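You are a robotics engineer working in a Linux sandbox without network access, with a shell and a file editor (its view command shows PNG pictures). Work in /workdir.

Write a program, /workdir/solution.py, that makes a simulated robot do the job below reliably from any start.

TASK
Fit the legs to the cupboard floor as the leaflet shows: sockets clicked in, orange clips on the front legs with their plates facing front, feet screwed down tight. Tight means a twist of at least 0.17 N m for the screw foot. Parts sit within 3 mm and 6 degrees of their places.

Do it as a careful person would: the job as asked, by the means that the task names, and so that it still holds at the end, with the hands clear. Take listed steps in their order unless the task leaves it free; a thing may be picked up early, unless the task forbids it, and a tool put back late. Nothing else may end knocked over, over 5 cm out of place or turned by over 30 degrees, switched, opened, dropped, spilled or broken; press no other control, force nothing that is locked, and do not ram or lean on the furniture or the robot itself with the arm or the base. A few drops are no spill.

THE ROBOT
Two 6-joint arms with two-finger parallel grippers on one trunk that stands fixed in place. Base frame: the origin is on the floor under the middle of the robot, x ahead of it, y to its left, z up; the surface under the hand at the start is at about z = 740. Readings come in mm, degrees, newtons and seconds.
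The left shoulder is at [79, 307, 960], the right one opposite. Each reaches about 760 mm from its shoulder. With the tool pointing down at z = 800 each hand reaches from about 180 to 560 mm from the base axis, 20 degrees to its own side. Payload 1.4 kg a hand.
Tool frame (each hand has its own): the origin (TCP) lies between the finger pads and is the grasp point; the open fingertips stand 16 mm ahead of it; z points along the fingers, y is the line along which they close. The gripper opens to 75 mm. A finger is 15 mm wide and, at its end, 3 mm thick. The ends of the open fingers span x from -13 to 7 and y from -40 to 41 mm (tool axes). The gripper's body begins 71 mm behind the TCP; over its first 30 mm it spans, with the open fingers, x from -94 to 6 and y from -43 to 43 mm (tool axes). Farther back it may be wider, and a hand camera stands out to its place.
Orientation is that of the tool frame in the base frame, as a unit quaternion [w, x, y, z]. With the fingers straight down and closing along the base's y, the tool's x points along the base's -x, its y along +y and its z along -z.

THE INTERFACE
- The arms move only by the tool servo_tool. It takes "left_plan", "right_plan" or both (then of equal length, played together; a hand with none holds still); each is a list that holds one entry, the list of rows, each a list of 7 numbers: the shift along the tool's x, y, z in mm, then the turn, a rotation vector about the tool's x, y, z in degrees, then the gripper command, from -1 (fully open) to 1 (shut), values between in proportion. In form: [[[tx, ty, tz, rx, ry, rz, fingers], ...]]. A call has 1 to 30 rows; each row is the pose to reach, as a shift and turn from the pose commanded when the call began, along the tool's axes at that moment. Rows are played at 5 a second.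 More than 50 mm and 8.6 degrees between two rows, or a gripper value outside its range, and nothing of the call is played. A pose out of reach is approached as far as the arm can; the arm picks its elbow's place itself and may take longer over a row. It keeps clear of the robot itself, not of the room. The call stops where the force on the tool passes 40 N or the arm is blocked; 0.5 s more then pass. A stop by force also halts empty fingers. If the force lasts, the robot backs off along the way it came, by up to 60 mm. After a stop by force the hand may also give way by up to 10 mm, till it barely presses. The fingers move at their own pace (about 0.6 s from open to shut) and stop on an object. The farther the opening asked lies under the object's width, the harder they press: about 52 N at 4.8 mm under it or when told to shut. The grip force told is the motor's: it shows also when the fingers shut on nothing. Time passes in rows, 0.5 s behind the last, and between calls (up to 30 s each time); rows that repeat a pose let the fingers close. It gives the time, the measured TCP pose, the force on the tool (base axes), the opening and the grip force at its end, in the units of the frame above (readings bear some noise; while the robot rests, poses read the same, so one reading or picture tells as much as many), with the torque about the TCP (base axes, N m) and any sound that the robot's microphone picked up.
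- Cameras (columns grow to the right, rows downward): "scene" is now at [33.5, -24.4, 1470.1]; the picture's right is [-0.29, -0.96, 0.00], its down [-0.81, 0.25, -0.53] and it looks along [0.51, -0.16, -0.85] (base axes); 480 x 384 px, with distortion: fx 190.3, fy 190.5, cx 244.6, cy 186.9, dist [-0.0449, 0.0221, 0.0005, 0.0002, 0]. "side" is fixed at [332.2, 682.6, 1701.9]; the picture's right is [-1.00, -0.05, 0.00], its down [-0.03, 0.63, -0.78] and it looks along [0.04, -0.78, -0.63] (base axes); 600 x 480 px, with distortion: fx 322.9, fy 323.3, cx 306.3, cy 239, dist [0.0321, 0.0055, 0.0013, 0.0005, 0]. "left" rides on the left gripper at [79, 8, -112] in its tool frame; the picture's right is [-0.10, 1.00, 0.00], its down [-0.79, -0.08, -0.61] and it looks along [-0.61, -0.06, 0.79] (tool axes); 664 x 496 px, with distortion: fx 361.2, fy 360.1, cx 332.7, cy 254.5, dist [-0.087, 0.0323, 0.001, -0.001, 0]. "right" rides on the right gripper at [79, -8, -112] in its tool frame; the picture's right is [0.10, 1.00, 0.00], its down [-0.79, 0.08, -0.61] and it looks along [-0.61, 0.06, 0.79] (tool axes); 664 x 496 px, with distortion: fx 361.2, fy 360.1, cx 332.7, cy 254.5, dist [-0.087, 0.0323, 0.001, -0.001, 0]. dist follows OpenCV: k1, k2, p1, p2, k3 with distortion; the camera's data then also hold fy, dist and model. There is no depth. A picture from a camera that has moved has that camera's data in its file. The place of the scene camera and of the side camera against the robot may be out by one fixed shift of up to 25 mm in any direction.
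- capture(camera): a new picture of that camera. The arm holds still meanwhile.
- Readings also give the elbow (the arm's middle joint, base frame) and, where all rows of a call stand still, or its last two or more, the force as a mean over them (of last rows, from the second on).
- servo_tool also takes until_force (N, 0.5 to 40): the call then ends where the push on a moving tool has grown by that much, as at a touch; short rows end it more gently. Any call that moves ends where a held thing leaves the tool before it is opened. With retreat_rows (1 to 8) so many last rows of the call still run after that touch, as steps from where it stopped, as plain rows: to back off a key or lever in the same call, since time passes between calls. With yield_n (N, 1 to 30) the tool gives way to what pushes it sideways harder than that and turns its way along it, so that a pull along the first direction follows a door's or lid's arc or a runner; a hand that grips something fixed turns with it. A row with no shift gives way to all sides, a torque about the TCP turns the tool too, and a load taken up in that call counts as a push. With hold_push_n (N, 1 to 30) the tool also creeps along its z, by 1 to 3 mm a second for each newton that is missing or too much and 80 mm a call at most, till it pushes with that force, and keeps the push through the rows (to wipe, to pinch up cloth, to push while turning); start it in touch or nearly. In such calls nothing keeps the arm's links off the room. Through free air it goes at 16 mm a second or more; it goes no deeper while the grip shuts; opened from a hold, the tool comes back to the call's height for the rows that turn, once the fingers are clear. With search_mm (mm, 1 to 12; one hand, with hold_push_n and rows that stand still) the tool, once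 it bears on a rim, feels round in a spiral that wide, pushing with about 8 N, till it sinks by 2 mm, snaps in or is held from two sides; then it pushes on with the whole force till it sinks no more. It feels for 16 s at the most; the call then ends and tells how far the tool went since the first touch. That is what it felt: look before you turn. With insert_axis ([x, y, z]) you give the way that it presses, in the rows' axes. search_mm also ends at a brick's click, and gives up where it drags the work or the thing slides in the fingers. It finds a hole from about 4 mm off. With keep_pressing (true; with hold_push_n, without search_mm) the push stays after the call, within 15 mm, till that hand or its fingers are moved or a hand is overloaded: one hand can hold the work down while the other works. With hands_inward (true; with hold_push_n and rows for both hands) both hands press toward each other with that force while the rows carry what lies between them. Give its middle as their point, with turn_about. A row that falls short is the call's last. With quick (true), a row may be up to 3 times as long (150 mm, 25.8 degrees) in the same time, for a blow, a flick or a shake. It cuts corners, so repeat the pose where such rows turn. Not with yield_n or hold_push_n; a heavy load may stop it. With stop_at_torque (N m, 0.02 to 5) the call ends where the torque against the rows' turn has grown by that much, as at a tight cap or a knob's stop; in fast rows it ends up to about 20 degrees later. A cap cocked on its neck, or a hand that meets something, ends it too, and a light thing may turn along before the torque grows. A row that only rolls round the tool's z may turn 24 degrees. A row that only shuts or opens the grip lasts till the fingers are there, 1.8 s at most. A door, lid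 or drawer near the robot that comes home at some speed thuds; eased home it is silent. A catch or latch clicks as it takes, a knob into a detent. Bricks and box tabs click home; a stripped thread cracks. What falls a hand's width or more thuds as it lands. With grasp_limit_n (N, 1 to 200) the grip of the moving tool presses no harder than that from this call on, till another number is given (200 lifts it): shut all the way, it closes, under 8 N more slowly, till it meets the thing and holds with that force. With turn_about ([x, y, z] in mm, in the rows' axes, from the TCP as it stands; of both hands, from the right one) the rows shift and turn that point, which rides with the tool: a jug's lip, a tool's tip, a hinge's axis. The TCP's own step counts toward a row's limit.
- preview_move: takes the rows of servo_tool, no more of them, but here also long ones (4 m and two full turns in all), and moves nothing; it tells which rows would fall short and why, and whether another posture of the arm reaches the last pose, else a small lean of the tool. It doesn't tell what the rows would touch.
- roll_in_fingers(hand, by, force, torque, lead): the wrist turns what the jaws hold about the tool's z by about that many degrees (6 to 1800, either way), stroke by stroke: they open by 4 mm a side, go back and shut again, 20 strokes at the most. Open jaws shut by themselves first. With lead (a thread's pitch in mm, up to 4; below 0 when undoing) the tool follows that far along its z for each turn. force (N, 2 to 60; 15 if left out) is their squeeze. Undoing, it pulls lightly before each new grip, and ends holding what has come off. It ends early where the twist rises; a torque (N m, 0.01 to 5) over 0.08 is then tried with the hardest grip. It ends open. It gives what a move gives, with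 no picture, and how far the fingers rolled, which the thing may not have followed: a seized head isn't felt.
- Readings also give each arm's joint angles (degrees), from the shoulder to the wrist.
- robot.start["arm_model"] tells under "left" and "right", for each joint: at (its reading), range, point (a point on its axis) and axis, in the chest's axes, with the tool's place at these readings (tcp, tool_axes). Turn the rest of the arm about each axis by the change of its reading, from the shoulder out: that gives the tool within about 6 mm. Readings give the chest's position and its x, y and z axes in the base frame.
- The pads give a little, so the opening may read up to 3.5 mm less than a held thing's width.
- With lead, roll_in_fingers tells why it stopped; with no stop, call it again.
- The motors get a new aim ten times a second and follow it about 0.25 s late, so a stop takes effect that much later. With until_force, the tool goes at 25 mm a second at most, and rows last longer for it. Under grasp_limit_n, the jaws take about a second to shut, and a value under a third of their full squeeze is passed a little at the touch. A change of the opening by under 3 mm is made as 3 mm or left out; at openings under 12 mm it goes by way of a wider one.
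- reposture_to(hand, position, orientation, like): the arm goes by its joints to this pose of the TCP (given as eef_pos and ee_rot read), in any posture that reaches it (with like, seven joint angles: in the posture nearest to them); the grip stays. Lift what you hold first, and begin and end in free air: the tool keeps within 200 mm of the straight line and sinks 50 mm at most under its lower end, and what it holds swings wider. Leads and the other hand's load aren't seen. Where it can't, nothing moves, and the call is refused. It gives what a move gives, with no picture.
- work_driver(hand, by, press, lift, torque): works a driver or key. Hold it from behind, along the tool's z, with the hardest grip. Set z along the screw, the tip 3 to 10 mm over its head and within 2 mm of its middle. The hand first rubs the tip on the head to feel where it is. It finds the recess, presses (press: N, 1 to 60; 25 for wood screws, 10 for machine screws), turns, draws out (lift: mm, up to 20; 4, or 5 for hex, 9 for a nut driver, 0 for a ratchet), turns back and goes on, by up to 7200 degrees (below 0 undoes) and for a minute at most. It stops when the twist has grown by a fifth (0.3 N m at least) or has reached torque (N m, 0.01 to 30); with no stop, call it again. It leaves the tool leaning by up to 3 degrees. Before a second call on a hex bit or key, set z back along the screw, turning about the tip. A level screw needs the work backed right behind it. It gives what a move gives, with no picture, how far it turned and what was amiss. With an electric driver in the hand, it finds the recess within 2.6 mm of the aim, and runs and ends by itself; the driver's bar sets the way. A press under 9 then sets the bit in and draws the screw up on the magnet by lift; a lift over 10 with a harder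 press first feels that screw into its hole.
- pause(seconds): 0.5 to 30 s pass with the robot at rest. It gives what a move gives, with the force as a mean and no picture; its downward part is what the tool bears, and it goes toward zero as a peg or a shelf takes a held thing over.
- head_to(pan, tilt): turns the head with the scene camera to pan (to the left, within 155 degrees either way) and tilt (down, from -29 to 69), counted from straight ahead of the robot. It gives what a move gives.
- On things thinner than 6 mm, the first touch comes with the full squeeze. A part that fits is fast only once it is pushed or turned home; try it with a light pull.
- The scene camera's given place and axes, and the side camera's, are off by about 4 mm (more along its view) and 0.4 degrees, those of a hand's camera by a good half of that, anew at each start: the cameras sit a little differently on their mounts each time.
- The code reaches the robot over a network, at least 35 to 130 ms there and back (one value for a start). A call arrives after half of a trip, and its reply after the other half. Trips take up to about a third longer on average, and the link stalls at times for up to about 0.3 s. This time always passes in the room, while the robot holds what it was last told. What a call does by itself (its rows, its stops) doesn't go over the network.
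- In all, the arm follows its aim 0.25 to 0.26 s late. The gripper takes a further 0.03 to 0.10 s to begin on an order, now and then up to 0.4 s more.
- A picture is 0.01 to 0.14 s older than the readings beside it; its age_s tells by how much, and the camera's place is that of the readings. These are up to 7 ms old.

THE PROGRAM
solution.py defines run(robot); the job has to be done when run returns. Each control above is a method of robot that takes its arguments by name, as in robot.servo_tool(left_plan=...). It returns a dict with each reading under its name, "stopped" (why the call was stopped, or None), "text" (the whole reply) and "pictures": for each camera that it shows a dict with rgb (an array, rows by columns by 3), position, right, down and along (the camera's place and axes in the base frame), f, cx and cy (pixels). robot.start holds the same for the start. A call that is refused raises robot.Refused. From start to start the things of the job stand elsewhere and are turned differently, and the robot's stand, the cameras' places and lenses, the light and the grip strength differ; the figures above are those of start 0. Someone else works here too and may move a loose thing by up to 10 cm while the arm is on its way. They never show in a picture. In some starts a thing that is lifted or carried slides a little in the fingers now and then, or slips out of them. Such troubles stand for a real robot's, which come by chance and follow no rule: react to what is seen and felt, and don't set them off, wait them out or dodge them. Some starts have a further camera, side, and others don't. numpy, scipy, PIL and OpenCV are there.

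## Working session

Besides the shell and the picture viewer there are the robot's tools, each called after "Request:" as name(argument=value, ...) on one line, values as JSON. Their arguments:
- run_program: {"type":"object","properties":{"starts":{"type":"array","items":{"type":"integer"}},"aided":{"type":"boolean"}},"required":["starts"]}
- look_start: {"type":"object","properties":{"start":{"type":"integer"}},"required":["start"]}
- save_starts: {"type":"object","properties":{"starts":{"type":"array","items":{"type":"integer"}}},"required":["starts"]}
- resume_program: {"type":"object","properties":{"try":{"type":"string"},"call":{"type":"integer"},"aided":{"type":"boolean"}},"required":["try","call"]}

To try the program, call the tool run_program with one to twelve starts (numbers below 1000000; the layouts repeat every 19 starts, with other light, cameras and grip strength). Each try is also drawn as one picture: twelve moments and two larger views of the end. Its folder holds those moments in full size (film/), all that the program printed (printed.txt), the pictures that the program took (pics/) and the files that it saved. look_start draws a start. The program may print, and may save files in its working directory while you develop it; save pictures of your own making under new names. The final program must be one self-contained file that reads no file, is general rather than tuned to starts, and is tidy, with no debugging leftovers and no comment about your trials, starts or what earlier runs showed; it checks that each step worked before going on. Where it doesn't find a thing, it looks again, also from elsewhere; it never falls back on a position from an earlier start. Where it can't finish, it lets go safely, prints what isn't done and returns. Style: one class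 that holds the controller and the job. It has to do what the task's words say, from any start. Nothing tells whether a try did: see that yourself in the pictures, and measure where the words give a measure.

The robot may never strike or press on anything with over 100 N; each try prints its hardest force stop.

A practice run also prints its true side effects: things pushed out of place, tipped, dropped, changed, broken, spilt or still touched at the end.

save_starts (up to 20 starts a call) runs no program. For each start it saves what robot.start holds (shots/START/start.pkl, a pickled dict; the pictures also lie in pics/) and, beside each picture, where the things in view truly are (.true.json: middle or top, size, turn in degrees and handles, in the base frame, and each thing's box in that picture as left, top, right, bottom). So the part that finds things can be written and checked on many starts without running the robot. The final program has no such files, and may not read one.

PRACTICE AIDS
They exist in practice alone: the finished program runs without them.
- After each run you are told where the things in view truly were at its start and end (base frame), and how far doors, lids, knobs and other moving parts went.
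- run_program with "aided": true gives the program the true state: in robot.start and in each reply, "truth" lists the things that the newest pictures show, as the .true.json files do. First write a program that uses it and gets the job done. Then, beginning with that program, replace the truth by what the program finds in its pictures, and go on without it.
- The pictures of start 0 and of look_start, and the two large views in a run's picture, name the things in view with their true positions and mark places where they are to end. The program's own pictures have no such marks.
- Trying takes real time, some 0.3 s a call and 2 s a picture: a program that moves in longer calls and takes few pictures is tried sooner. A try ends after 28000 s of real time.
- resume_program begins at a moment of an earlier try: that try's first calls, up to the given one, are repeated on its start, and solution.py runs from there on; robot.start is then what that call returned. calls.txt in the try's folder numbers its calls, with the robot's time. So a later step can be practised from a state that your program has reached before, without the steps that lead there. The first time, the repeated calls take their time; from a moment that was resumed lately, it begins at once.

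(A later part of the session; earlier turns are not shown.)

View /workdir/tmp/a.png

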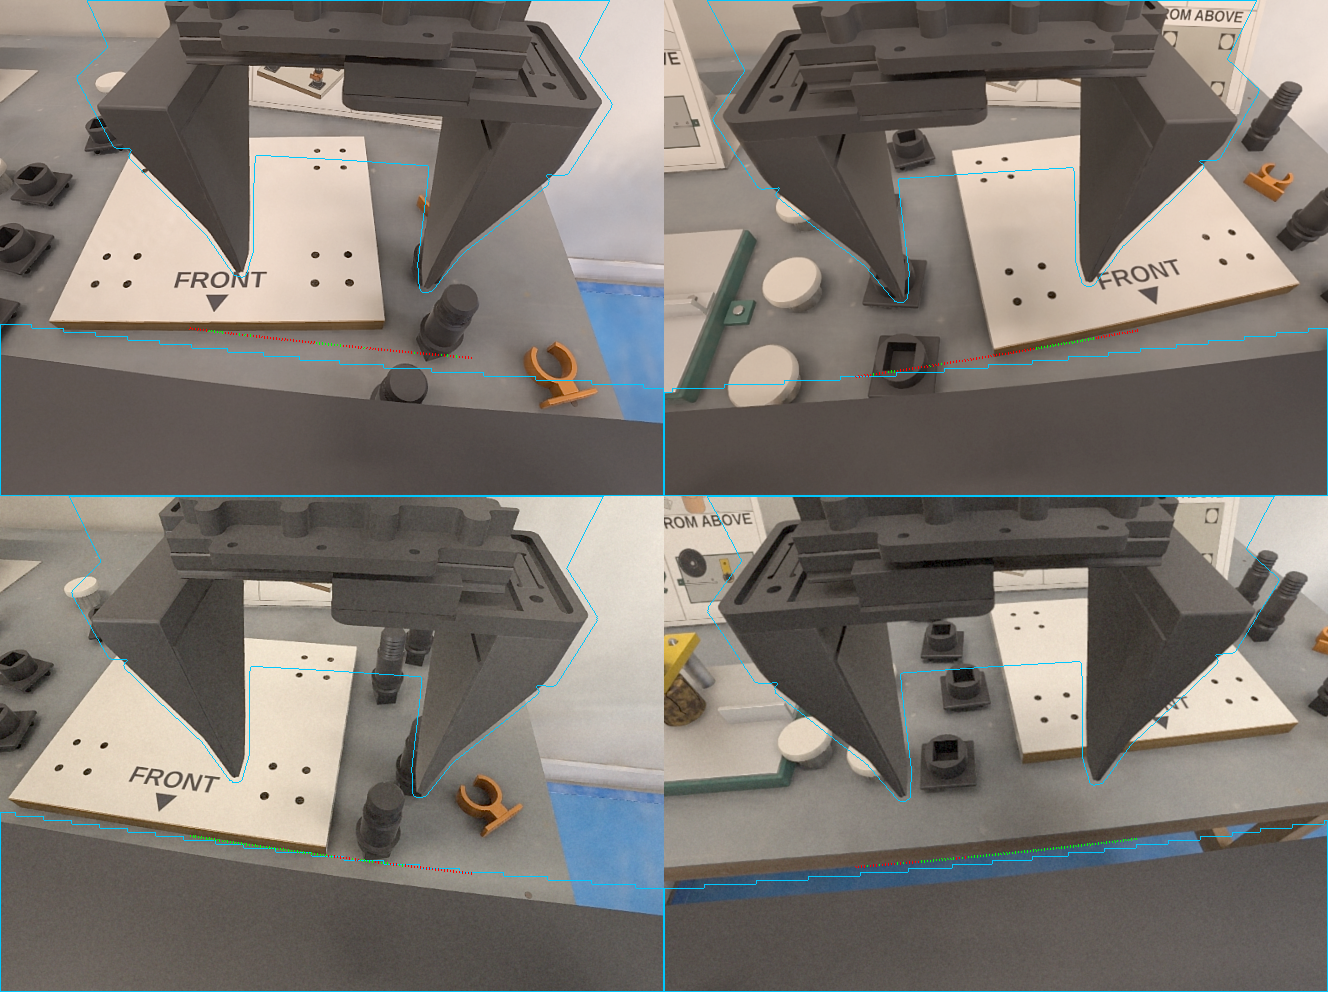

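```bash
cd /workdir && sed -n 258,303p runs/019_start33/log.txt | grep -v "measure\|CHECK" | cut -c1-250; grep -n "stopped\|force on" runs/019_start33/log.txt | cut -c1-220 | grep -v until | tail -5
```

```text
PLAN leg [ 174.3 -175.7] right -15.0 -25.0 -> 2 cost 29.6 3.5s
   locate p117 leg 0 sup 0.83 n 48 [ 0.1 -1.5  0. ] 0.6 true ([181.0, -178.0, 786.0], -83.0, 0)
  #405 t=570.0 servo r {} F [1.4, -1.3, 1.4] Tz 0.01 w 55.7 0.1 | right hand out of reach, approached as far as the arm can: row 5 (row 5: the arm would meet the robot's body; short by 3.0 mm and 0.0 degrees)
  #406 t=570.7 servo r {} F [-3.1, -1.6, 1.7] Tz 0.07 w 55.7 0.1 | right hand out of reach, approached as far as the arm can: row 1 (row 1: the arm would meet the robot's body; short by 7.0 mm and 0.0 degrees)
  #407 t=571.5 servo r {} F [-0.6, -0.8, 0.5] Tz 0.01 w 55.7 0.0 | right hand out of reach, approached as far as the arm can: row 1 (row 1: the arm would meet the robot's body; short by 7.0 mm and 0.0 degrees)
  #408 t=572.3 servo r {} F [-0.7, -0.3, 1.0] Tz 0.06 w 55.7 0.1 | right hand out of reach, approached as far as the arm can: row 1 (row 1: the arm would meet the robot's body; short by 8.0 mm and 0.0 degrees)
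   settle False [ 6.5 -2.1 13. ] [0.4 0.1 0.1]  # 408
SETBACK the fingers did not get round a leg # 408 p 117 572.3
PLAN leg [ 174.4 -177.2] right 15.0 -25.0 -> 2 cost 32.7 3.6s
   locate p118 leg 0 sup 1.00 n 46 [-0.1  0.9  0. ] -28.3 true ([181.0, -178.0, 786.0], -83.0, 0)
  #413 t=581.5 servo r {} F [-0.5, 0.5, 2.4] Tz 0.01 w 55.7 0.0 | right hand out of reach, approached as far as the arm can: row 5 (row 5: the arm would meet the robot's body; short by 7.0 mm and 0.0 degrees) stops so far: 1, the hardest at 52 N stop
  #414 t=582.7 servo r {} F [3.7, -3.4, 29.6] Tz -0.39 w 55.4 0.1 | right hand out of reach, approached as far as the arm can: row 3 (row 3: the arm would meet the robot's body; short by 13.0 mm and 1.0 degrees) stops so far: 1, the hardest at 52 N
  #415 t=583.5 servo r {} F [3.9, -3.0, 29.5] Tz -0.4 w 55.4 0.0 | right hand out of reach, approached as far as the arm can: row 1 (row 1: the arm would meet the robot's body; short by 10.0 mm and 0.0 degrees) stops so far: 1, the hardest at 52 N
  #416 t=584.2 servo r {} F [3.3, -2.6, 29.6] Tz -0.34 w 55.4 0.2 | right hand out of reach, approached as far as the arm can: row 1 (row 1: the arm would meet the robot's body; short by 9.0 mm and 0.0 degrees) stops so far: 1, the hardest at 52 N
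   settle False [ 6.7  1.9 28.5] [-1.1  0.7 -0.4]  # 416
SETBACK the fingers did not get round a leg # 416 p 118 584.2
  #417 t=585.0 servo r {} F [3.3, -1.5, 26.0] Tz -0.4 w 55.4 0.1 | right hand out of reach, approached as far as the arm can: row 1 (row 1: the arm would meet the robot's body; short by 7.0 mm and 0.0 degrees) stops so far: 1, the hardest at 52 N
PLAN leg [ 174.3 -176.3] left 22.5 -35.0 -> 2 cost 36.2 3.5s
  #418 t=591.9 servo r {} F [-1.8, 0.7, -2.5] Tz -0.02 w 55.7 0.1 | stops so far: 1, the hardest at 52 N
  #419 t=592.7 servo r {} F [2.5, -1.0, 1.3] Tz 0.01 w 55.7 0.1 | stops so far: 1, the hardest at 52 N
  #420 t=598.5 servo l {} F [5.1, -7.4, -0.5] Tz -0.05 w 55.7 0.0 | stops so far: 1, the hardest at 52 N
   locate p119 leg 0 sup 0.76 n 50 [-6.6 -1.4 -0. ] -7.2 true ([181.0, -178.0, 786.0], -83.0, 0)
  #422 t=599.4 servo l {} F [-1.7, 3.2, -0.3] Tz -0.01 w 55.7 0.1 | stops so far: 1, the hardest at 52 N
  #423 t=600.8 servo l {} F [6.6, 3.4, 28.3] Tz 0.14 w 55.4 0.0 | left hand out of reach, approached as far as the arm can: row 4 (row 4: the arm would meet the robot's body; short by 5.0 mm and 0.0 degrees) stops so far: 1, the hardest at 52 N
  #424 t=601.5 servo l {} F [5.5, 3.4, 28.8] Tz 0.21 w 55.7 0.1 | left hand out of reach, approached as far as the arm can: row 1 (row 1: the arm would meet the robot's body; short by 10.0 mm and 0.0 degrees) stops so far: 1, the hardest at 52 N
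  #425 t=602.3 servo l {} F [4.7, 3.4, 28.0] Tz 0.16 w 55.4 0.1 | left hand out of reach, approached as far as the arm can: row 1 (row 1: the arm would meet the robot's body; short by 12.0 mm and 0.0 degrees) stops so far: 1, the hardest at 52 N
  #426 t=603.1 servo l {} F [4.3, 4.7, 28.5] Tz 0.23 w 55.4 0.2 | left hand out of reach, approached as far as the arm can: row 1 (row 1: the arm would meet the robot's body; short by 11.0 mm and 0.0 degrees) stops so far: 1, the hardest at 52 N
   settle False [18.1  0.4 42.3] [ 1.  -0.8  0.1]  # 426
SETBACK the fingers did not get round a leg # 426 p 119 603.1
  #427 t=604.2 servo l {} F [-3.2, 5.5, 3.1] Tz 0.02 w 55.7 0.3 | stops so far: 1, the hardest at 52 N
PLAN leg [ 167.7 -177.7] right 0.0 -15.0 -> None cost 45.2 3.5s
  #428 t=613.7 servo l {} F [2.8, 0.4, 1.0] Tz 0.04 w 55.7 0.0 | stops so far: 1, the hardest at 52 N
  #429 t=616.7 servo r {} F [1.5, 0.7, 0.4] Tz 0.0 w 55.7 0.0 | stops so far: 1, the hardest at 52 N
  #431 t=618.3 servo r {} F [-3.8, -1.4, -0.4] Tz -0.03 w 55.7 0.1 | stops so far: 1, the hardest at 52 N
   locate p121 leg 0 sup 0.69 n 39 [ 2.1  2.2 -0. ] -2.3 true ([181.0, -178.0, 786.0], -83.0, 0)
  #433 t=619.6 servo r {} F [4.7, 1.9, -1.9] Tz -0.04 w 55.7 0.0 | stops so far: 1, the hardest at 52 N
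  #434 t=620.4 servo r {} F [-0.9, -0.8, 0.1] Tz -0.01 w 55.7 0.1 | stops so far: 1, the hardest at 52 N
  #435 t=622.2 servo r {} F [0.8, -1.2, 0.8] Tz 0.07 w 55.7 0.0 | right hand out of reach, approached as far as the arm can: row 6 (row 6: the arm would meet the robot's body; short by 6.0 mm and 0.0 degrees) stops so far: 1, the hardest at 52 N
  #436 t=623.0 servo r {} F [-0.2, -0.2, 0.8] Tz 0.0 w 55.7 0.2 | right hand out of reach, approached as far as the arm can: row 1 (row 1: the arm would meet the robot's body; short by 7.0 mm and 1.0 degrees) stops so far: 1, the hardest at 52 N
  #437 t=623.7 servo r {} F [-0.7, -1.5, 1.5] Tz 0.04 w 55.7 0.1 | right hand out of reach, approached as far as the arm can: row 1 (row 1: the arm would meet the robot's body; short by 7.0 mm and 1.0 degrees) stops so far: 1, the hardest at 52 N
  #438 t=624.5 servo r {} F [-0.1, -0.8, 1.4] Tz 0.04 w 55.7 0.0 | right hand out of reach, approached as far as the arm can: row 1 (row 1: the arm would meet the robot's body; short by 7.0 mm and 1.0 degrees) stops so far: 1, the hardest at 52 N
   settle False [ 3.7 -1.2  5.7] [ 0.5 -0.1 -0.1]  # 438
SETBACK the fingers did not get round a leg # 438 p 121 624.5
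269:  #413 t=581.5 servo r {} F [-0.5, 0.5, 2.4] Tz 0.01 w 55.7 0.0 | right hand out of reach, approached as far as the arm can: row 5 (row 5: the arm would meet the robot's body; short by 7.0 mm and 0.0 degrees) stops s
335:  #457 t=657.6 servo r {} F [3.9, 2.3, 5.0] Tz -0.08 w 55.7 0.1 | stops so far: 2, the hardest at 52 N stopped in row 4 (right hand): the force on the tool passed its limit at 50 N (the readings are from after the st
336:  #458 t=659.5 servo r {} F [2.4, -0.6, 7.6] Tz -0.06 w 55.7 0.1 | right hand out of reach, approached as far as the arm can: row 3 (row 3: the arm would meet the robot's body; short by 5.0 mm and 0.0 degrees) stops 
338:  #460 t=661.7 servo r {} F [-1.2, -0.4, 1.7] Tz -0.04 w 55.7 0.0 | right hand out of reach, approached as far as the arm can: row 1 (row 1: the arm would meet the robot's body; short by 9.0 mm and 1.0 degrees) stops
```

```bash
cd /workdir && n=$(grep -n "PLAN foot" runs/019_start47/log.txt | sed -n 4p | cut -d: -f1); sed -n "$n,+42p" runs/019_start47/log.txt | grep -v "CHECK" | cut -c1-230
```

```text
PLAN foot [327.5 304. ] left 15.0 0.0 -> 0 cost 9.9 0.7s
   locate p134 foot 0 sup 0.82 n 114 [-0.2 -2.5  0. ] 0.0 true ([338.0, 303.0, 756.0], 98.0, 0)
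   settle True [-3.9  1.   0.9] [-0.6  0.9 -0.1]  # 673
  #674 t=1000.2 servo l {'grasp_limit_n': 200} F [5.3, -4.7, 15.1] Tz -0.11 w 59.2 0.0 | stops so far: 1, the hardest at 40 N stopped in row 1 (left hand): the force on the tool passed its limit at 40 N (the readings are from afte
  #675 t=1002.1 servo l {} F [1.0, -2.4, 2.6] Tz -0.03 w 73.4 0.2 | stops so far: 1, the hardest at 40 N
SETBACK the fingers missed a foot # 675 p 134 1002.1
  #676 t=1003.3 servo l {} F [0.3, -0.2, -1.6] Tz 0.02 w 73.6 0.1 | stops so far: 1, the hardest at 40 N
  #677 t=1004.1 servo l {} F [1.8, 0.4, -1.5] Tz 0.02 w 73.6 0.1 | stops so far: 1, the hardest at 40 N
  #678 t=1007.0 servo l {} F [-1.5, -1.2, -1.8] Tz 0.04 w 73.6 0.0 | stops so far: 1, the hardest at 40 N
  #679 t=1007.8 servo l {} F [2.4, 0.9, 1.3] Tz 0.01 w 73.6 0.0 | stops so far: 1, the hardest at 40 N
   measure p135 l sup 1.00 n 33 surprise 1.3 [-0.   2.5  1.5  0.2 -0.   0. ]
  #681 t=1010.5 servo l {} F [1.8, 0.0, 1.4] Tz 0.0 w 73.6 0.1 | stops so far: 1, the hardest at 40 N
  #682 t=1012.1 servo l {} F [2.8, 0.4, 1.9] Tz -0.06 w 73.6 0.0 | stops so far: 1, the hardest at 40 N
   measure p136 l sup 1.00 n 201 surprise 1.6 [ 1.1  1.3  0.5  0.1  0.  -0.2]
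  #684 t=1014.5 servo l {} F [-3.3, -0.8, -0.9] Tz 0.05 w 73.6 0.0 | stops so far: 1, the hardest at 40 N
   measure p137 l sup 0.98 n 225 surprise 1.6 [ 0.2  0.7 -0.8  0.   0.   0. ]
FOUND foot [([326.0, 302.0], 0, 0)] 1.2s
SEARCHED foot missing 0 2.4s
PLAN foot [326.  302.2] left 52.5 20.0 -> 0 cost 11.9 0.7s
  #686 t=1019.9 servo l {} F [-0.6, 0.6, 1.2] Tz 0.0 w 73.6 0.0 | stops so far: 1, the hardest at 40 N
   locate p138 foot 0 sup 0.95 n 114 [ 1.  -0.2  0. ] 0.0 true ([338.0, 302.0, 756.0], 97.0, 0)
  #688 t=1020.9 servo l {} F [-2.1, 0.2, 0.6] Tz -0.02 w 73.6 0.1 | stops so far: 1, the hardest at 40 N
  #689 t=1022.1 servo l {} F [-2.4, -3.4, 26.3] Tz 0.21 w 73.5 0.0 | stops so far: 1, the hardest at 40 N
  #690 t=1023.0 servo l {} F [-0.6, -7.1, 35.1] Tz 0.31 w 73.4 0.1 | stops so far: 1, the hardest at 40 N
  #691 t=1023.9 servo l {} F [0.2, -3.9, 20.2] Tz 0.1 w 73.4 0.1 | stops so far: 2, the hardest at 44 N stopped in row 1 (left hand): the force on the tool passed its limit at 44 N (the readings are from after the stop); the comma
  #692 t=1024.7 servo l {} F [-1.5, -6.5, 31.1] Tz 0.27 w 73.4 0.1 | stops so far: 2, the hardest at 44 N
   settle True [-4.3  1.   1.8] [-1.1  0.5  1. ]  # 692
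  #693 t=1026.5 servo l {'grasp_limit_n': 200} F [-3.3, -2.2, 33.0] Tz 0.15 w 48.3 57.3 | stops so far: 2, the hardest at 44 N
   held p139 sup 0.32/3 n 184 [  6.5   1.8  -9.1  -2.2  -7.6   1.2 -28.7]
  #695 t=1027.9 servo l {} F [2.2, -0.3, -3.0] Tz 0.03 w 48.3 56.5 | stops so far: 2, the hardest at 44 N
PICKED left foot w 48.3 # 695 1027.9
TRAVEL FAILED left [346.2  53.1 903.8] [319.6 301.8 796.8] # 695
TRAVEL FAILED left [346.2  53.1 903.8] [319.6 301.8 796.8] # 695
TRAVEL FAILED left [346.2  53.1 903.8] [319.6 301.8 796.8] # 695
TRAVEL FAILED left [346.2  53.1 903.8] [319.6 301.8 796.8] # 695
SETBACK the foot can't be brought over its corner # 695 p 139 1027.9
  #696 t=1030.2 servo l {} F [0.7, -0.9, -1.9] Tz 0.0 w 48.3 56.4 | stops so far: 2, the hardest at 44 N
  #697 t=1033.8 servo l {} F [-2.7, 1.2, -0.8] Tz 0.02 w 48.3 56.6 | stops so far: 2, the hardest at 44 N
  #698 t=1036.8 servo l {} F [-1.9, 1.7, -1.6] Tz 0.02 w 48.3 57.0 | stops so far: 2, the hardest at 44 N
  #699 t=1039.0 servo l {} F [-0.4, -0.2, 1.0] Tz 0.01 w 48.3 56.6 | stops so far: 2, the hardest at 44 N
   measure p140 l sup 0.89 n 261 surprise 2.3 [ 1.4  0.4 -0.  -0.1 -0.3  0. ]
   held p140 sup 0.17/3 n 177 [ 2.8 -0.2 -4.3  0.2  1.5 -0.  -1.9]
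```

```bash
cd /workdir; ls; wc -l src/*.py; cat dev/mk.sh; cat dev/x6.py; cat tmp/ed.py
```

```text
__pycache__
dev
pics
runs
shots
solution.py
src
start0
tmp
  165 src/a_geom.py
  150 src/b_parts.py
  230 src/c_vision.py
  689 src/d_robot.py
  471 src/e_job.py
 1705 total
#!/bin/bash
# build a development solution.py from the sources and an experiment file
cd /workdir
{ echo "import sys; sys.path.insert(0,'/workdir/dev')"; echo "from harness import *"; for f in src/[a-z]_*.py; do cat $f; echo; echo; done; cat dev/instr.py; cat $1; } > solution.py
python3 -m py_compile solution.py
def run(robot):
    go(LegFitter(Rec(robot)))
def sub(fn,a,b):
    s=open(fn).read(); assert s.count(a)==1,(fn,a,s.count(a)); open(fn,'w').write(s.replace(a,b))
def cut(fn,a,b,new):
    s=open(fn).read(); assert s.count(a)==1,(fn,a,s.count(a)); i=s.index(a); j=s.index(b,i+1) if b else len(s); open(fn,'w').write(s[:i]+new+s[j:])
A,B,C,D,E=['/workdir/src/'+n+'.py' for n in('a_geom','b_parts','c_vision','d_robot','e_job')]
```

```bash
cd /workdir; cat src/a_geom.py src/b_parts.py
```

```text
import itertools
from types import SimpleNamespace as Record

import cv2
import numpy as np
from scipy.ndimage import map_coordinates, maximum_filter
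from scipy.spatial.transform import Rotation

# ---------------------------------------------------------------- poses and arms

SIDE = {"right": 1, "left": -1}
POINT_DOWN = np.diag([-1.0, 1.0, -1.0])
JOINT_LOW = np.array([-148.0, -88, 30, -88, 2, -118])
JOINT_HIGH = np.array([173.0, 118, 175, 88, 178, 118])
JOINT_ZERO = np.array([0.0, 0, 90, 90, 90, 0])
WRIST_TO_TCP = np.array([-44.0, 0, -166.3])
SHELF_EDGE = (163, 0, 857)  # on the upper front edge of the robot's own shelf, which carries the arms
SHELF_LOW, SHELF_HIGH = (-200, -470, 810), (168, 470, 861)  # the box round it that the hands keep out of


def turn(axis, degrees):
    """Rotation matrices about coordinate axis 0, 1 or 2."""
    c, s = np.cos(np.radians(degrees)), np.sin(np.radians(degrees))
    i, j = (axis + 1) % 3, (axis + 2) % 3
    m = np.zeros(c.shape + (3, 3))
    m[..., axis, axis], m[..., i, i], m[..., i, j], m[..., j, i], m[..., j, j] = 1, c, -s, s, c
    return m


def pose(rotation=np.eye(3), position=(0, 0, 0)):
    m = np.zeros(rotation.shape[:-2] + (4, 4))
    m[..., :3, :3], m[..., :3, 3], m[..., 3, 3] = rotation, position, 1
    return m


def shift(x=0.0, y=0.0, z=0.0):
    return pose(position=(x, y, z))


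def upright(x, y, z, yaw=0.0):
    return pose(turn(2, yaw), (x, y, z))


def tool_pose(position, heading, pitch):
    """The tool pointing down, leant by pitch toward its heading; the camera trails behind."""
    return pose(turn(2, heading) @ turn(1, -pitch) @ POINT_DOWN, position)


def inverse(m):
    return pose(m[:3, :3].T, -m[:3, :3].T @ m[:3, 3])


def apply(m, points):
    return np.asarray(points) @ m[:3, :3].T + m[:3, 3]


def apply_each(poses, points):
    return points @ np.swapaxes(poses[..., :3, :3], -1, -2) + poses[..., None, :3, 3]


def from_step(step):
    """Pose from a shift (mm) and a rotation vector (degrees)."""
    return pose(cv2.Rodrigues(np.radians(np.asarray(step[3:], float)))[0], step[:3])


def to_step(m):
    return np.r_[m[:3, 3], Rotation.from_matrix(m[:3, :3]).as_rotvec(degrees=True)]


def yaw_of(m):
    return np.degrees(np.arctan2(m[1, 0], m[0, 0]))


def tilt_of(m):
    return np.degrees(np.arccos(np.clip(m[2, 2], -1, 1)))


def wrap(angle, period=360.0):
    return (angle + period / 2) % period - period / 2


def between(a, b, t):
    """The pose a fraction t of the way from a to b."""
    return a @ from_step(t * to_step(inverse(a) @ b))


def to_box(points, low, high):
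    """Distance from points to a box; negative inside it."""
    gaps = np.maximum(np.subtract(low, points), np.subtract(points, high))
    return np.linalg.norm(np.maximum(gaps, 0), axis=-1) + np.minimum(gaps.max(-1), 0)


def to_post(points, x, y, radius, top):
    """Distance from points to an upright cylinder; negative inside it."""
    across, over = np.hypot(points[..., 0] - x, points[..., 1] - y) - radius, points[..., 2] - top
    return np.hypot(np.maximum(across, 0), np.maximum(over, 0)) + np.minimum(np.maximum(across, over), 0)


def to_robot(points):
    """Distance from points to the robot's shelf and the arms' bases."""
    return np.min([to_box(points, SHELF_LOW, SHELF_HIGH)] + [to_post(points, 60, y, 68, 1060) for y in (-300, 300)], 0)


def shelf_gap(eyes, sights):
    """How far ahead of the robot's shelf these lines of sight pass."""
    reaches = [(z - eyes[..., 2]) / np.minimum(sights[..., 2], -1e-6) for z in (SHELF_LOW[2], SHELF_HIGH[2])]
    gaps = [np.where(reach > 0, eyes[..., 0] + reach * sights[..., 0] - SHELF_HIGH[0], np.inf) for reach in reaches]
    return np.where(sights[..., 2] < 0, np.minimum(*gaps), np.inf)


def lifted(tools, rise):
    """Tool poses raised by rise; close to the robot's shelf they come out from it as they go up."""
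    tools = tools.copy()
    tools[..., 0, 3] += np.clip(SHELF_HIGH[0] + 40 - tools[..., 0, 3], 0, rise)
    tools[..., 2, 3] += rise
    return tools


def arm_frames(hand, joints):
    """Frames of the six joints, then of the tool."""
    s, angles = SIDE[hand], np.transpose(joints - JOINT_ZERO)
    links = [((60, -300 * s, 960), 2, s), ((20, 0, 0), 1, 1), ((0, 0, 264), 1, 1),
             ((245, 0, 60), 1, 1), ((0, 0, -74), 0, -s), ((0, 0, 0), 2, -s)]
    frames, m = [], np.eye(4)
    for (offset, axis, sign), angle in zip(links, angles):
        m = m @ pose(turn(axis, sign * angle), offset)
        frames.append(m)
    return frames + [m @ pose(POINT_DOWN, WRIST_TO_TCP)]


def arm_joints(hand, tool):
    """Joint angles (..., 6) for tool poses (..., 4, 4); NaN where the arm is too short."""
    s = SIDE[hand]
    hand_axes = tool[..., :3, :3] @ POINT_DOWN
    wrist = tool[..., :3, 3] - hand_axes @ WRIST_TO_TCP - [60, -300 * s, 960]
    swing = np.arctan2(wrist[..., 1], wrist[..., 0])
    cos, sin = np.cos(swing)[..., None], np.sin(swing)[..., None]
    ahead = cos * hand_axes[..., 0, :] + sin * hand_axes[..., 1, :]
    across = cos * hand_axes[..., 1, :] - sin * hand_axes[..., 0, :]
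    lean = np.arctan2(ahead[..., 2], hand_axes[..., 2, 2])
    sway = -np.arcsin(np.clip(across[..., 2], -1, 1))
    roll = np.arctan2(across[..., 0], across[..., 1])
    x = np.hypot(wrist[..., 0], wrist[..., 1]) - 20 + 74 * np.sin(lean)
    y = wrist[..., 2] + 74 * np.cos(lean)
    forearm = np.hypot(245, 60)
    c = (x * x + y * y - 264 ** 2 - forearm ** 2) / (2 * 264 * forearm)
    bend = np.arccos(np.where(np.abs(c) <= 1, c, np.nan))
    shoulder = np.arctan2(x, y) - np.arctan2(forearm * np.sin(bend), 264 + forearm * c)
    elbow = bend - np.arctan2(245, 60)
    angles = [s * swing, shoulder, elbow, lean - shoulder - elbow, -s * sway, -s * roll]
    return np.degrees(np.stack(angles, -1)) + JOINT_ZERO


def gravity_torques(hand, frames):
    """Torque (N m) of the links' weight about each joint."""
    s, at = SIDE[hand], [f[:3, 3] for f in frames]
    axes = [frames[0][:3, 2], frames[1][:3, 1], frames[2][:3, 1], frames[3][:3, 1],
            -s * frames[4][:3, 0], -s * frames[5][:3, 2]]
    masses = [(1.5, (at[1] + at[2]) / 2), (1.0, (at[2] + at[3]) / 2), (0.45, (at[3] + at[4]) / 2),
              (0.4, at[4]), (0.7, apply(frames[5], [-8, 0, -70]))]
    torques = np.zeros(6)
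    for j in range(1, 6):
        arm = sum(mass * (centre - at[j]) for mass, centre in masses[j - 1:])
        torques[j] = 0.00981 * (arm[0] * axes[j][1] - arm[1] * axes[j][0])
    return torques
# ---------------------------------------------------------------- shapes (mm)

TABLE = 740.0
FLOOR_TOP = TABLE + 18
FLOOR_HALF = (150.3, 130.3)
CORNERS = [(-105.0, -75.0), (105.0, -75.0), (-105.0, 85.0), (105.0, 85.0)]  # the front is at -y
PEGS = [(x, y, 0) for x in (-16, 16) for y in (-16, 16)]
LEAFLET_HALF, LEAFLET_LEAN = 210.0, 28.0
JIG_BOXES = [((-93, 15, 0), (93, 450, 16)), ((-20, -3, 0), (20, 110, 42)), ((-93, 105, 0), (105, 450, 110))]
JIG_LEAFLET = (205, 305, 0)  # like the boxes, from the tip of the green tab that holds the neighbouring jig down
PAD = np.array([0.0, 0.0, 8.0])  # the tool point that a gripped part's axis passes through


def circle(radius, z, sides=24):
    a = np.arange(sides) * 2 * np.pi / sides
    r = radius * 2 / (1 + np.cos(np.pi / sides))
    return np.c_[r * np.cos(a), r * np.sin(a), np.full(sides, float(z))]


def rectangle(half_x, half_y, z):
    return np.array([[half_x, half_y, z], [-half_x, half_y, z], [-half_x, -half_y, z], [half_x, -half_y, z]], float)


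def turned(*profile):
    return np.concatenate([circle(radius, z) for radius, z in profile])


def box(xs, ys, zs):
    return np.array(list(itertools.product(xs, ys, zs)), float)


def make_shape(tone, solids, marks=(), ground=()):
    """Convex solids, lines on their tops and lines beneath them; a line run clockwise is dark inside."""
    return Record(tone=tone, solids=list(solids), marks=list(marks), ground=list(ground))


def socket_shape():
    plate = [rectangle(*half, z) for half in ((25.6, 24.6), (24.6, 25.6)) for z in (11, 13.9)]
    plate += [rectangle(24.6, 24.6, z) for z in (10, 14.9)]
    solids = [np.concatenate(plate), turned((18.65, 15), (18.65, 35))]
    return make_shape("dark", solids, [rectangle(11.27, 11.27, 35)[::-1]])


def leg_shape():
    return make_shape("dark", [box((-10.9, 10.9), (-10.9, 10.9), (0, 20)), turned((16, 20), (16, 24.5), (14, 26.5)),
                               turned((13.85, 24), (13.85, 69.5), (12.5, 71.5)), turned((17.45, 31.7), (17.45, 36)),
                               turned((12.25, 71), (12.25, 90), (10.9, 92))])


def clip_shape():
    angles = np.radians(np.linspace(126, 414, 13))
    ring = [np.array([[r * np.cos(a), r * np.sin(a), z] for r in (15, 19) for a in pair for z in (0.1, 15.9)])
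            for pair in zip(angles, angles[1:])]
    return make_shape("orange", ring + [box((-7.3, 7.3), (-28, -16), (0.1, 15.9)),
                                        box((-22, 22), (-31, -27.8), (0.1, 15.9))])


def foot_shape():
    """Against the white floor a foot may be the brighter or the darker."""
    solids = [turned((25, 24), (25, 30.3), (23.8, 32)), turned((17.05, 0), (17.05, 24))]
    return make_shape("either", solids, [circle(23.6, 32)])


def finger_solids(opening):
    lower = [[6.4, 0, 14.8], [-5.7, 0, 14.8], [6.4, 2.3, 14.8], [-5.7, 2.3, 14.8], [-26.6, 3, -11.4]]
    middle = [[-26.6, 0, -11.4], [6.4, 7.2, -11.4], [6.4, 0, -11.4]]
    upper = [[-74.3, 0.8, -46.2], [6.4, 21.7, -46.2], [6.4, 1, -46.2]]
    return [(np.array(corners) + [0, opening / 2, 0]) * [1, side, 1]
            for side in (-1, 1) for corners in (lower + middle, middle + upper)]


def gripper_solids(opening):
    half = opening / 2 + 25
    return finger_solids(opening) + [box((-80, 6.4), (-half, half), (-70, -50)), box((-80, 6.4), (-50, 50), (-110, -70))]


def gripper_points(opening):
    """Points over the outside of the hand, its camera and the wrist."""
    points = []
    for share in np.linspace(0, 1, 7):
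        z, back = 16 - 61 * share, -6 - 75 * share
        for x, side in itertools.product(np.linspace(back, 6.5, 2 + int(4 * share)), (-1, 1)):
            points += [[x, side * opening / 2, z], [x, side * (opening / 2 + 3 + 24 * share ** 1.5), z]]
    half = opening / 2 + 35
    points = [points, box(np.linspace(-94, 6, 6), np.linspace(-half, half, 8), (-50,)),
              box((-94, -44, 6), (-half, half), (-68,)), box((-94, -44, 6), (-45, 45), (-95,)),
              box((10, 28, 46, 64), (-8, 8), (-114,)), box((70, 88, 100), (-22, 0, 22), (-130, -104))]
    points += [circle(r, z, 8) + [-44, 0, 0] for r, z in ((34, -120), (55, -150), (75, -180))]
    return np.concatenate(points)


def probes(*rings):
    """Pairs of points just inside and outside a part's outline; x is toward the camera."""
    pairs = [[(r * np.cos(a), r * np.sin(a), z) for r in (inner, outer)]
             for z, inner, outer, degrees in rings for a in np.radians(degrees)]
    return np.array(pairs)


def make_kind(name, shape, rough=None, extras=(), **facts):
    """A kind of part as it stands upright.

    rough: its shape from afar; extras: solids left out of the shape; tiers: radii and tops that it stays within;
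    width, grip: its width and height where the pads take it; period: its symmetry in degrees, 0 if round;
    seat: its height over the floor's top when home; travel: the way from first touch to there;
    hover: the gap left for a look; push: the force (N) that brings it home; slack: how far off it still goes in.
    """
    return Record(name=name, shape=shape, rough=rough or shape, solids=shape.solids + list(extras), tilt=0,
                  rise=facts["height"] - facts["grip"] + 26, **facts)


def dropped(name, tilt, **changes):
    """A kind of part as it may rest after a fall; from its tilt a hand can turn it to the tilt righted."""
    kind = KINDS[name]
    bare = make_shape(kind.shape.tone, kind.shape.solids)
    facts = dict(vars(kind), tilt=tilt, rough=bare, probes=probes((14, 8, 50, range(0, 360, 30))))
    if tilt:
        facts.update(shape=bare, righted=0, rise=48, period=kind.period if tilt == 180 else 360,
                     tiers=[(max(kind.height / 2, 35), kind.height / 2 + 24)])
    return Record(**{**facts, **changes})


def resting(kind, tilt):
    """Pose of a part that is tilted by so much and touches the ground under its middle."""
    tilted = pose(turn(0, tilt)) @ shift(z=-kind.height / 2)
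    return shift(z=-apply(tilted, np.concatenate(kind.solids))[:, 2].min()) @ tilted


KINDS = {kind.name: kind for kind in (
    make_kind("socket", socket_shape(), extras=[box((-20, 20), (-20, 20), (0, 10))], tiers=[(33, 15), (19, 35)],
              count=4, height=35, width=38, opening=62, grip=28, period=90,
              seat=-10, travel=10, hover=25, push=22, slack=1.1,
              probes=probes((13, 20, 42, range(-90, 91, 30)), (35, 8, 38, [140, 180, 220]), (33, 13, 40, [-110, 110]))),
    make_kind("leg", leg_shape(), tiers=[(17.5, 36), (14, 92)],
              count=4, height=92, width=28, opening=56, grip=56, period=90,
              seat=5, travel=20, hover=25, push=14, slack=1.1,
              probes=probes(*[(z, 6, 22, [-90, 90]) for z in (10, 30, 50, 70, 88)], (92, 3, 21, [160, 200]),
                            (0, 5, 25, [-20, 20]))),
    make_kind("clip", clip_shape(), tiers=[(36, 16)],
              count=2, height=16, width=37, opening=60, grip=12.5, period=360,
              seat=41, travel=56, hover=14, push=14, slack=2.5,
              probes=probes((10, 16, 46, range(0, 360, 30)))),
    make_kind("foot", foot_shape(), rough=make_shape("white", foot_shape().solids[:1]), tiers=[(25, 32)],
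              count=4, height=32, width=50, opening=74, grip=27, period=0,
              seat=74.3, travel=22.7, hover=14, push=8, slack=1.6,
              probes=probes((30, 18, 32, range(90, 271, 30)), (25, 18, 34, range(-60, 61, 30)))))}
DROPPED = [dropped("socket", 108, grip=12.5, width=51, opening=74),
           dropped("socket", 180, grip=12.5, width=51, opening=74, righted=100),
           dropped("leg", 95.5, grip=50), dropped("clip", 90, grip=8), dropped("foot", 0), dropped("foot", 72),
           dropped("foot", 180, grip=10, width=34, opening=62, righted=95)]
THREAD_START, THREAD_PITCH = 15.7, 4.0  # a foot rests this far over its seat before it is turned
```

```bash
cd /workdir; cat src/c_vision.py
```

```text
# ---------------------------------------------------------------- pictures


def make_view(picture):
    rgb = cv2.GaussianBlur(picture["rgb"].astype(np.float32), (0, 0), 0.8)
    grey = rgb.mean(2)
    lit = rgb[grey > np.percentile(grey, 40)]
    rgb /= np.median(lit / (lit.mean(1, keepdims=True) + 1), 0)
    red, green, blue = rgb.transpose(2, 0, 1)
    return Record(grey=grey, orange=(red - blue) / np.median(lit), size=np.array(grey.shape[::-1]),
                  green=np.argwhere((green > 1.3 * red + 4) & (green > 1.03 * blue))[:, ::-1],
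                  focal=np.array([picture["f"], picture["fy"]]), dist=picture["dist"],
                  centre=np.array([picture["cx"], picture["cy"]]), robot=np.zeros(grey.shape, np.uint8))


def distort(view, flat):
    """Pixels of points on the plane one unit ahead of the camera."""
    flat = np.clip(flat, -2, 2)
    x, y = flat[..., 0], flat[..., 1]
    k1, k2, p1, p2, _ = view.dist
    r2 = x * x + y * y
    scale = 1 + r2 * (k1 + k2 * r2)
    bent = np.stack([x * scale + 2 * p1 * x * y + p2 * (r2 + 2 * x * x),
                     y * scale + 2 * p2 * x * y + p1 * (r2 + 2 * y * y)], -1)
    return bent * view.focal + view.centre


def flatten(points):
    return points[..., :2] / np.maximum(points[..., 2:], 1e-3)


def project(view, points):
    return distort(view, flatten(points))


def rays(view, pixels):
    flat = (pixels - view.centre) / view.focal
    for _ in range(8):
        flat = flat + (pixels - distort(view, flat)) / view.focal
    return np.concatenate([flat, np.ones_like(flat[..., :1])], -1)


def sample(image, pixels):
    return map_coordinates(image, [pixels[..., 1], pixels[..., 0]], order=1, mode="nearest")


def usable(view, mask, pixels, border=3):
    """Which pixels lie in the picture and off the mask."""
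    inside = np.all((pixels >= border) & (pixels < view.size - 1 - border), -1)
    at = np.clip(np.rint(pixels), 0, view.size - 1).astype(int)
    return inside & (mask[at[..., 1], at[..., 0]] == 0)


def hull_of(flat):
    return cv2.convexHull((flat * 1000).astype(np.float32), returnPoints=False)[:, 0]


def paint(view, mask, solids, to_camera, margin):
    """Marks convex solids in a mask, grown by margin pixels."""
    for corners in solids:
        points = apply(to_camera, corners)
        points = points[points[:, 2] > 10]
        if len(points) < 3:
            continue
        flat = flatten(points)
        ring = flat[hull_of(flat)]
        steps = np.linspace(0, 1, 4, endpoint=False)[:, None]
        ring = (ring[:, None] + steps * (np.roll(ring, -1, 0) - ring)[:, None]).reshape(-1, 2)
        polygon = np.rint(distort(view, ring) * 8).astype(np.int32)
        cv2.fillPoly(mask, [polygon], 1, shift=3)
        if margin:
            cv2.polylines(mask, [polygon], True, 1, 2 * margin + 1, shift=3)
    return mask


def shelf_mask(view):
    """The pixels that the robot's own shelf covers."""
    pixels = np.stack(np.meshgrid(*(np.arange(2, size, 4.0) for size in view.size)), -1)
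    covered = shelf_gap(view.camera[:3, 3], rays(view, pixels) @ view.camera[:3, :3].T) < 0
    return cv2.resize(covered.astype(np.uint8), view.grey.shape[::-1], interpolation=cv2.INTER_NEAREST)


def along_ring(ring, to_camera, view, spacing):
    """Points spread round a closed line, about spacing pixels apart, and their directions."""
    seen = apply(to_camera, ring)
    sides = np.roll(ring, -1, 0) - ring
    flat = np.clip(flatten(seen), -2, 2)
    lengths = np.linalg.norm(np.roll(flat, -1, 0) - flat, axis=1) * view.focal[0] + 1e-9
    ends = np.cumsum(lengths)
    marks = np.arange(spacing / 2, ends[-1], spacing)
    side = np.searchsorted(ends, marks)
    share = 1 - (ends[side] - marks) / lengths[side]
    directions = sides[side] / np.linalg.norm(sides[side], axis=1, keepdims=True)
    return ring[side] + share[:, None] * sides[side], directions


def outline(view, shape, to_camera, mask, spacing=3.0):
    """Visible edge points of a shape: model points, pixels, and normals toward the brighter side."""
    rings, hulls = [], []
    for corners in shape.solids:
        seen = apply(to_camera, corners)
        if seen[:, 2].min() > 20:
            order = hull_of(flatten(seen))
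            rings.append(corners[order])
            hulls.append(flatten(seen)[order])
    found = [along_ring(r, to_camera, view, spacing) for r in rings + shape.ground + shape.marks]
    if not found:
        return np.zeros((0, 3)), np.zeros((0, 2)), np.zeros((0, 2))
    owner = np.concatenate([np.full(len(f[0]), i) for i, f in enumerate(found)])
    points, directions = (np.concatenate(part) for part in zip(*found))
    pixels = project(view, apply(to_camera, points))
    keep = usable(view, mask, pixels)
    points, directions, pixels, owner = points[keep], directions[keep], pixels[keep], owner[keep]
    ahead = project(view, apply(to_camera, points + 0.1 * directions)) - pixels
    normals = np.c_[ahead[:, 1], -ahead[:, 0]] / (np.linalg.norm(ahead, axis=1, keepdims=True) + 1e-12)
    outside = flatten(apply(to_camera, points)) + normals / view.focal
    hidden = np.zeros(len(points), bool)
    for i, hull in enumerate(hulls):
        sides = np.roll(hull, -1, 0) - hull
        offsets = outside[:, None] - hull
        hidden |= np.all(sides[:, 0] * offsets[..., 1] - sides[:, 1] * offsets[..., 0] > 0, 1) & (owner != i)
    hidden &= owner < len(rings) + len(shape.ground)
    if shape.tone != "dark":
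        normals[owner < len(rings)] *= -1
    return points[~hidden], pixels[~hidden], normals[~hidden]


def contrast_of(view, tone, front, back):
    """How much brighter (for orange parts, more orange) the picture is at the front pixels than at the back."""
    if tone == "orange":
        return 0.6 * (sample(view.orange, front) - sample(view.orange, back))
    front, back = sample(view.grey, front), sample(view.grey, back)
    contrast = (front - back) / (np.maximum(front, back).max(-1, keepdims=True) + 8)
    return np.abs(contrast) if tone == "either" else contrast


def find_edges(view, tone, pixels, normals, reach):
    """Offset of the best edge along each normal, and its contrast."""
    offsets = np.arange(-reach, reach + 0.25, 0.5)
    spots = pixels[:, None] + offsets[:, None] * normals[:, None]
    steps = contrast_of(view, tone, spots + normals[:, None], spots - normals[:, None])
    peak = (steps[:, 1:-1] >= steps[:, :-2]) & (steps[:, 1:-1] > steps[:, 2:])
    merit = np.where(peak, steps[:, 1:-1] * (1 - 0.6 * (offsets[1:-1] / reach) ** 2), -1)
    best, rows = merit.argmax(1), np.arange(len(pixels))
    a, b, c = (steps[rows, best + i] for i in range(3))
    fine = 0.25 * (a - c) / np.minimum(a - 2 * b + c, -1e-9)
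    return offsets[best + 1] + np.clip(fine, -0.25, 0.25), np.where(merit[rows, best] > 0, b, 0)


def fit_shape(view, shape, place, covariance, mask, start=None, reaches=(7, 5, 3, 2.5, 2.5)):
    """Fits x so that the shape at the camera-frame pose place(x) lies on the picture's edges."""
    prior = np.linalg.inv(covariance)
    x = np.zeros(len(prior)) if start is None else np.array(start, float)
    unseen = Record(x=x, covariance=covariance, support=0.0, count=0, to_camera=place(x))
    for reach in reaches:
        points, pixels, normals = outline(view, shape, place(x), mask)
        if len(points) < 12:
            return unseen
        offsets, contrast = find_edges(view, shape.tone, pixels, normals, reach)
        slopes = np.stack([np.sum((project(view, apply(place(x + d), points)) - pixels) * normals, 1)
                           for d in 1e-3 * np.eye(len(x))], 1) / 1e-3
        trust = np.clip((contrast - 0.02) / 0.08, 0, 1)
        step = np.zeros(len(x))
        for scale in np.array([1, 0.5, 0.25, 0.2]) * reach:
            weights = trust / (1 + ((offsets - slopes @ step) / scale) ** 2) ** 2 / 0.7 ** 2
            information = prior + slopes.T @ (weights[:, None] * slopes)
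            step = np.linalg.solve(information, slopes.T @ (weights * offsets) - prior @ x)
        x = x + step
    support = np.mean((np.abs(offsets - slopes @ step) < 1.0) & (contrast > 0.03))
    return Record(x=x, covariance=np.linalg.inv(information), support=support, count=len(points), to_camera=place(x))


def slide_shape(view, shape, to_camera, mask, reach):
    """Slides a shape's outline over the picture; gives the best match and the pose that goes with it."""
    _, pixels, normals = outline(view, shape, to_camera, mask, 5.0)
    if len(pixels) < 8:
        return -1.0, to_camera
    span = np.arange(-reach, reach + 1, 2.0)
    shifts = np.stack(np.meshgrid(span, span), -1).reshape(-1, 1, 2)
    spots = (pixels + shifts)[:, :, None]
    steps = contrast_of(view, shape.tone, spots + 1.5 * normals[:, None], spots - 1.5 * normals[:, None])[..., 0]
    scores = np.clip(steps, -0.1, 0.15).mean(1) * (1 - 0.1 * np.sum(shifts[:, 0] ** 2, 1) / reach ** 2)
    best = scores.argmax()
    return scores[best], shift(*(shifts[best, 0] / view.focal * to_camera[2, 3])) @ to_camera


def probe_contrast(view, tone, inside, outside):
    """Sum of the contrasts between pairs of world points (..., pairs, 3), and how many pairs are in sight."""
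    pixels = [project(view, apply(view.from_world, points)) for points in (inside, outside)]
    seen = usable(view, view.robot, pixels[0]) & usable(view, view.robot, pixels[1])
    contrast = np.zeros(seen.shape)
    contrast[seen] = contrast_of(view, tone, *(p[seen][:, None] for p in pixels))[:, 0] * (-1 if tone == "dark" else 1)
    return np.clip(contrast, -0.2, 0.4).sum(-1), seen.sum(-1)


def part_candidates(views, kind, xs, ys, number):
    """Places on the table or the floor (rows of x, y, z) where the views agree best on such a part."""
    cells = np.stack(np.meshgrid(xs, ys, indexing="ij"), -1)
    total, count = np.zeros(cells.shape[:2]), np.zeros(cells.shape[:2])
    for view in views:
        spots = np.dstack([cells, view.ground_height(cells)])
        near = usable(view, view.robot * 0, project(view, apply(view.from_world, spots)), -20)
        toward = view.camera[:3, 3] - spots[near]
        near_enough = np.linalg.norm(toward, axis=1) < 650
        toward = (toward[:, 0] + 1j * toward[:, 1]) / np.hypot(toward[:, 0], toward[:, 1])
        offsets = toward[:, None, None] * (kind.probes[..., 0] + 1j * kind.probes[..., 1])
        points = np.stack([offsets.real, offsets.imag, kind.probes[..., 2] + 0 * offsets.real], -1)
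        points += spots[near][:, None, None]
        contrast, seen = probe_contrast(view, kind.rough.tone, points[:, :, 0], points[:, :, 1])
        total[near] += contrast * near_enough
        count[near] += seen * near_enough
    score = total / (count + 0.7 * len(kind.probes))
    peaks = np.argwhere((score == maximum_filter(score, 7)) & (score > 0.04))
    return [spots[tuple(p)] for p in sorted(peaks, key=lambda p: -score[tuple(p)])[:number]]


def sheet_candidates(views, ring, frame, xs, ys, yaws, number):
    """Poses at which a white sheet's outline (a ring in the frame's xy plane) stands out best."""
    shares = (np.arange(7)[:, None] + 0.5) / 7
    sides = np.roll(ring, -1, 0) - ring
    edge = (ring[:, None] + shares * sides[:, None]).reshape(-1, 3)
    outward = np.repeat(np.cross(sides, [0, 0, 1]) / np.linalg.norm(sides, axis=1, keepdims=True), 7, 0)
    cells = np.stack(np.meshgrid(xs, ys, [0.0], indexing="ij"), -1)
    score = np.zeros((len(yaws), len(xs), len(ys)))
    for i, yaw in enumerate(yaws):
        inside, outside = (apply(upright(0, 0, 0, yaw) @ frame, edge + d * outward) + cells for d in (-11, 13))
        total, count = np.sum([probe_contrast(v, "white", inside, outside) for v in views], 0)
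        score[i] = total / (count + 0.5 * len(edge))
    peaks = np.argwhere((score == maximum_filter(score, 5)) & (score > 0.05))
    return [(xs[i], ys[j], yaws[k]) for k, i, j in sorted(peaks, key=lambda p: -score[tuple(p)])[:number]]
```

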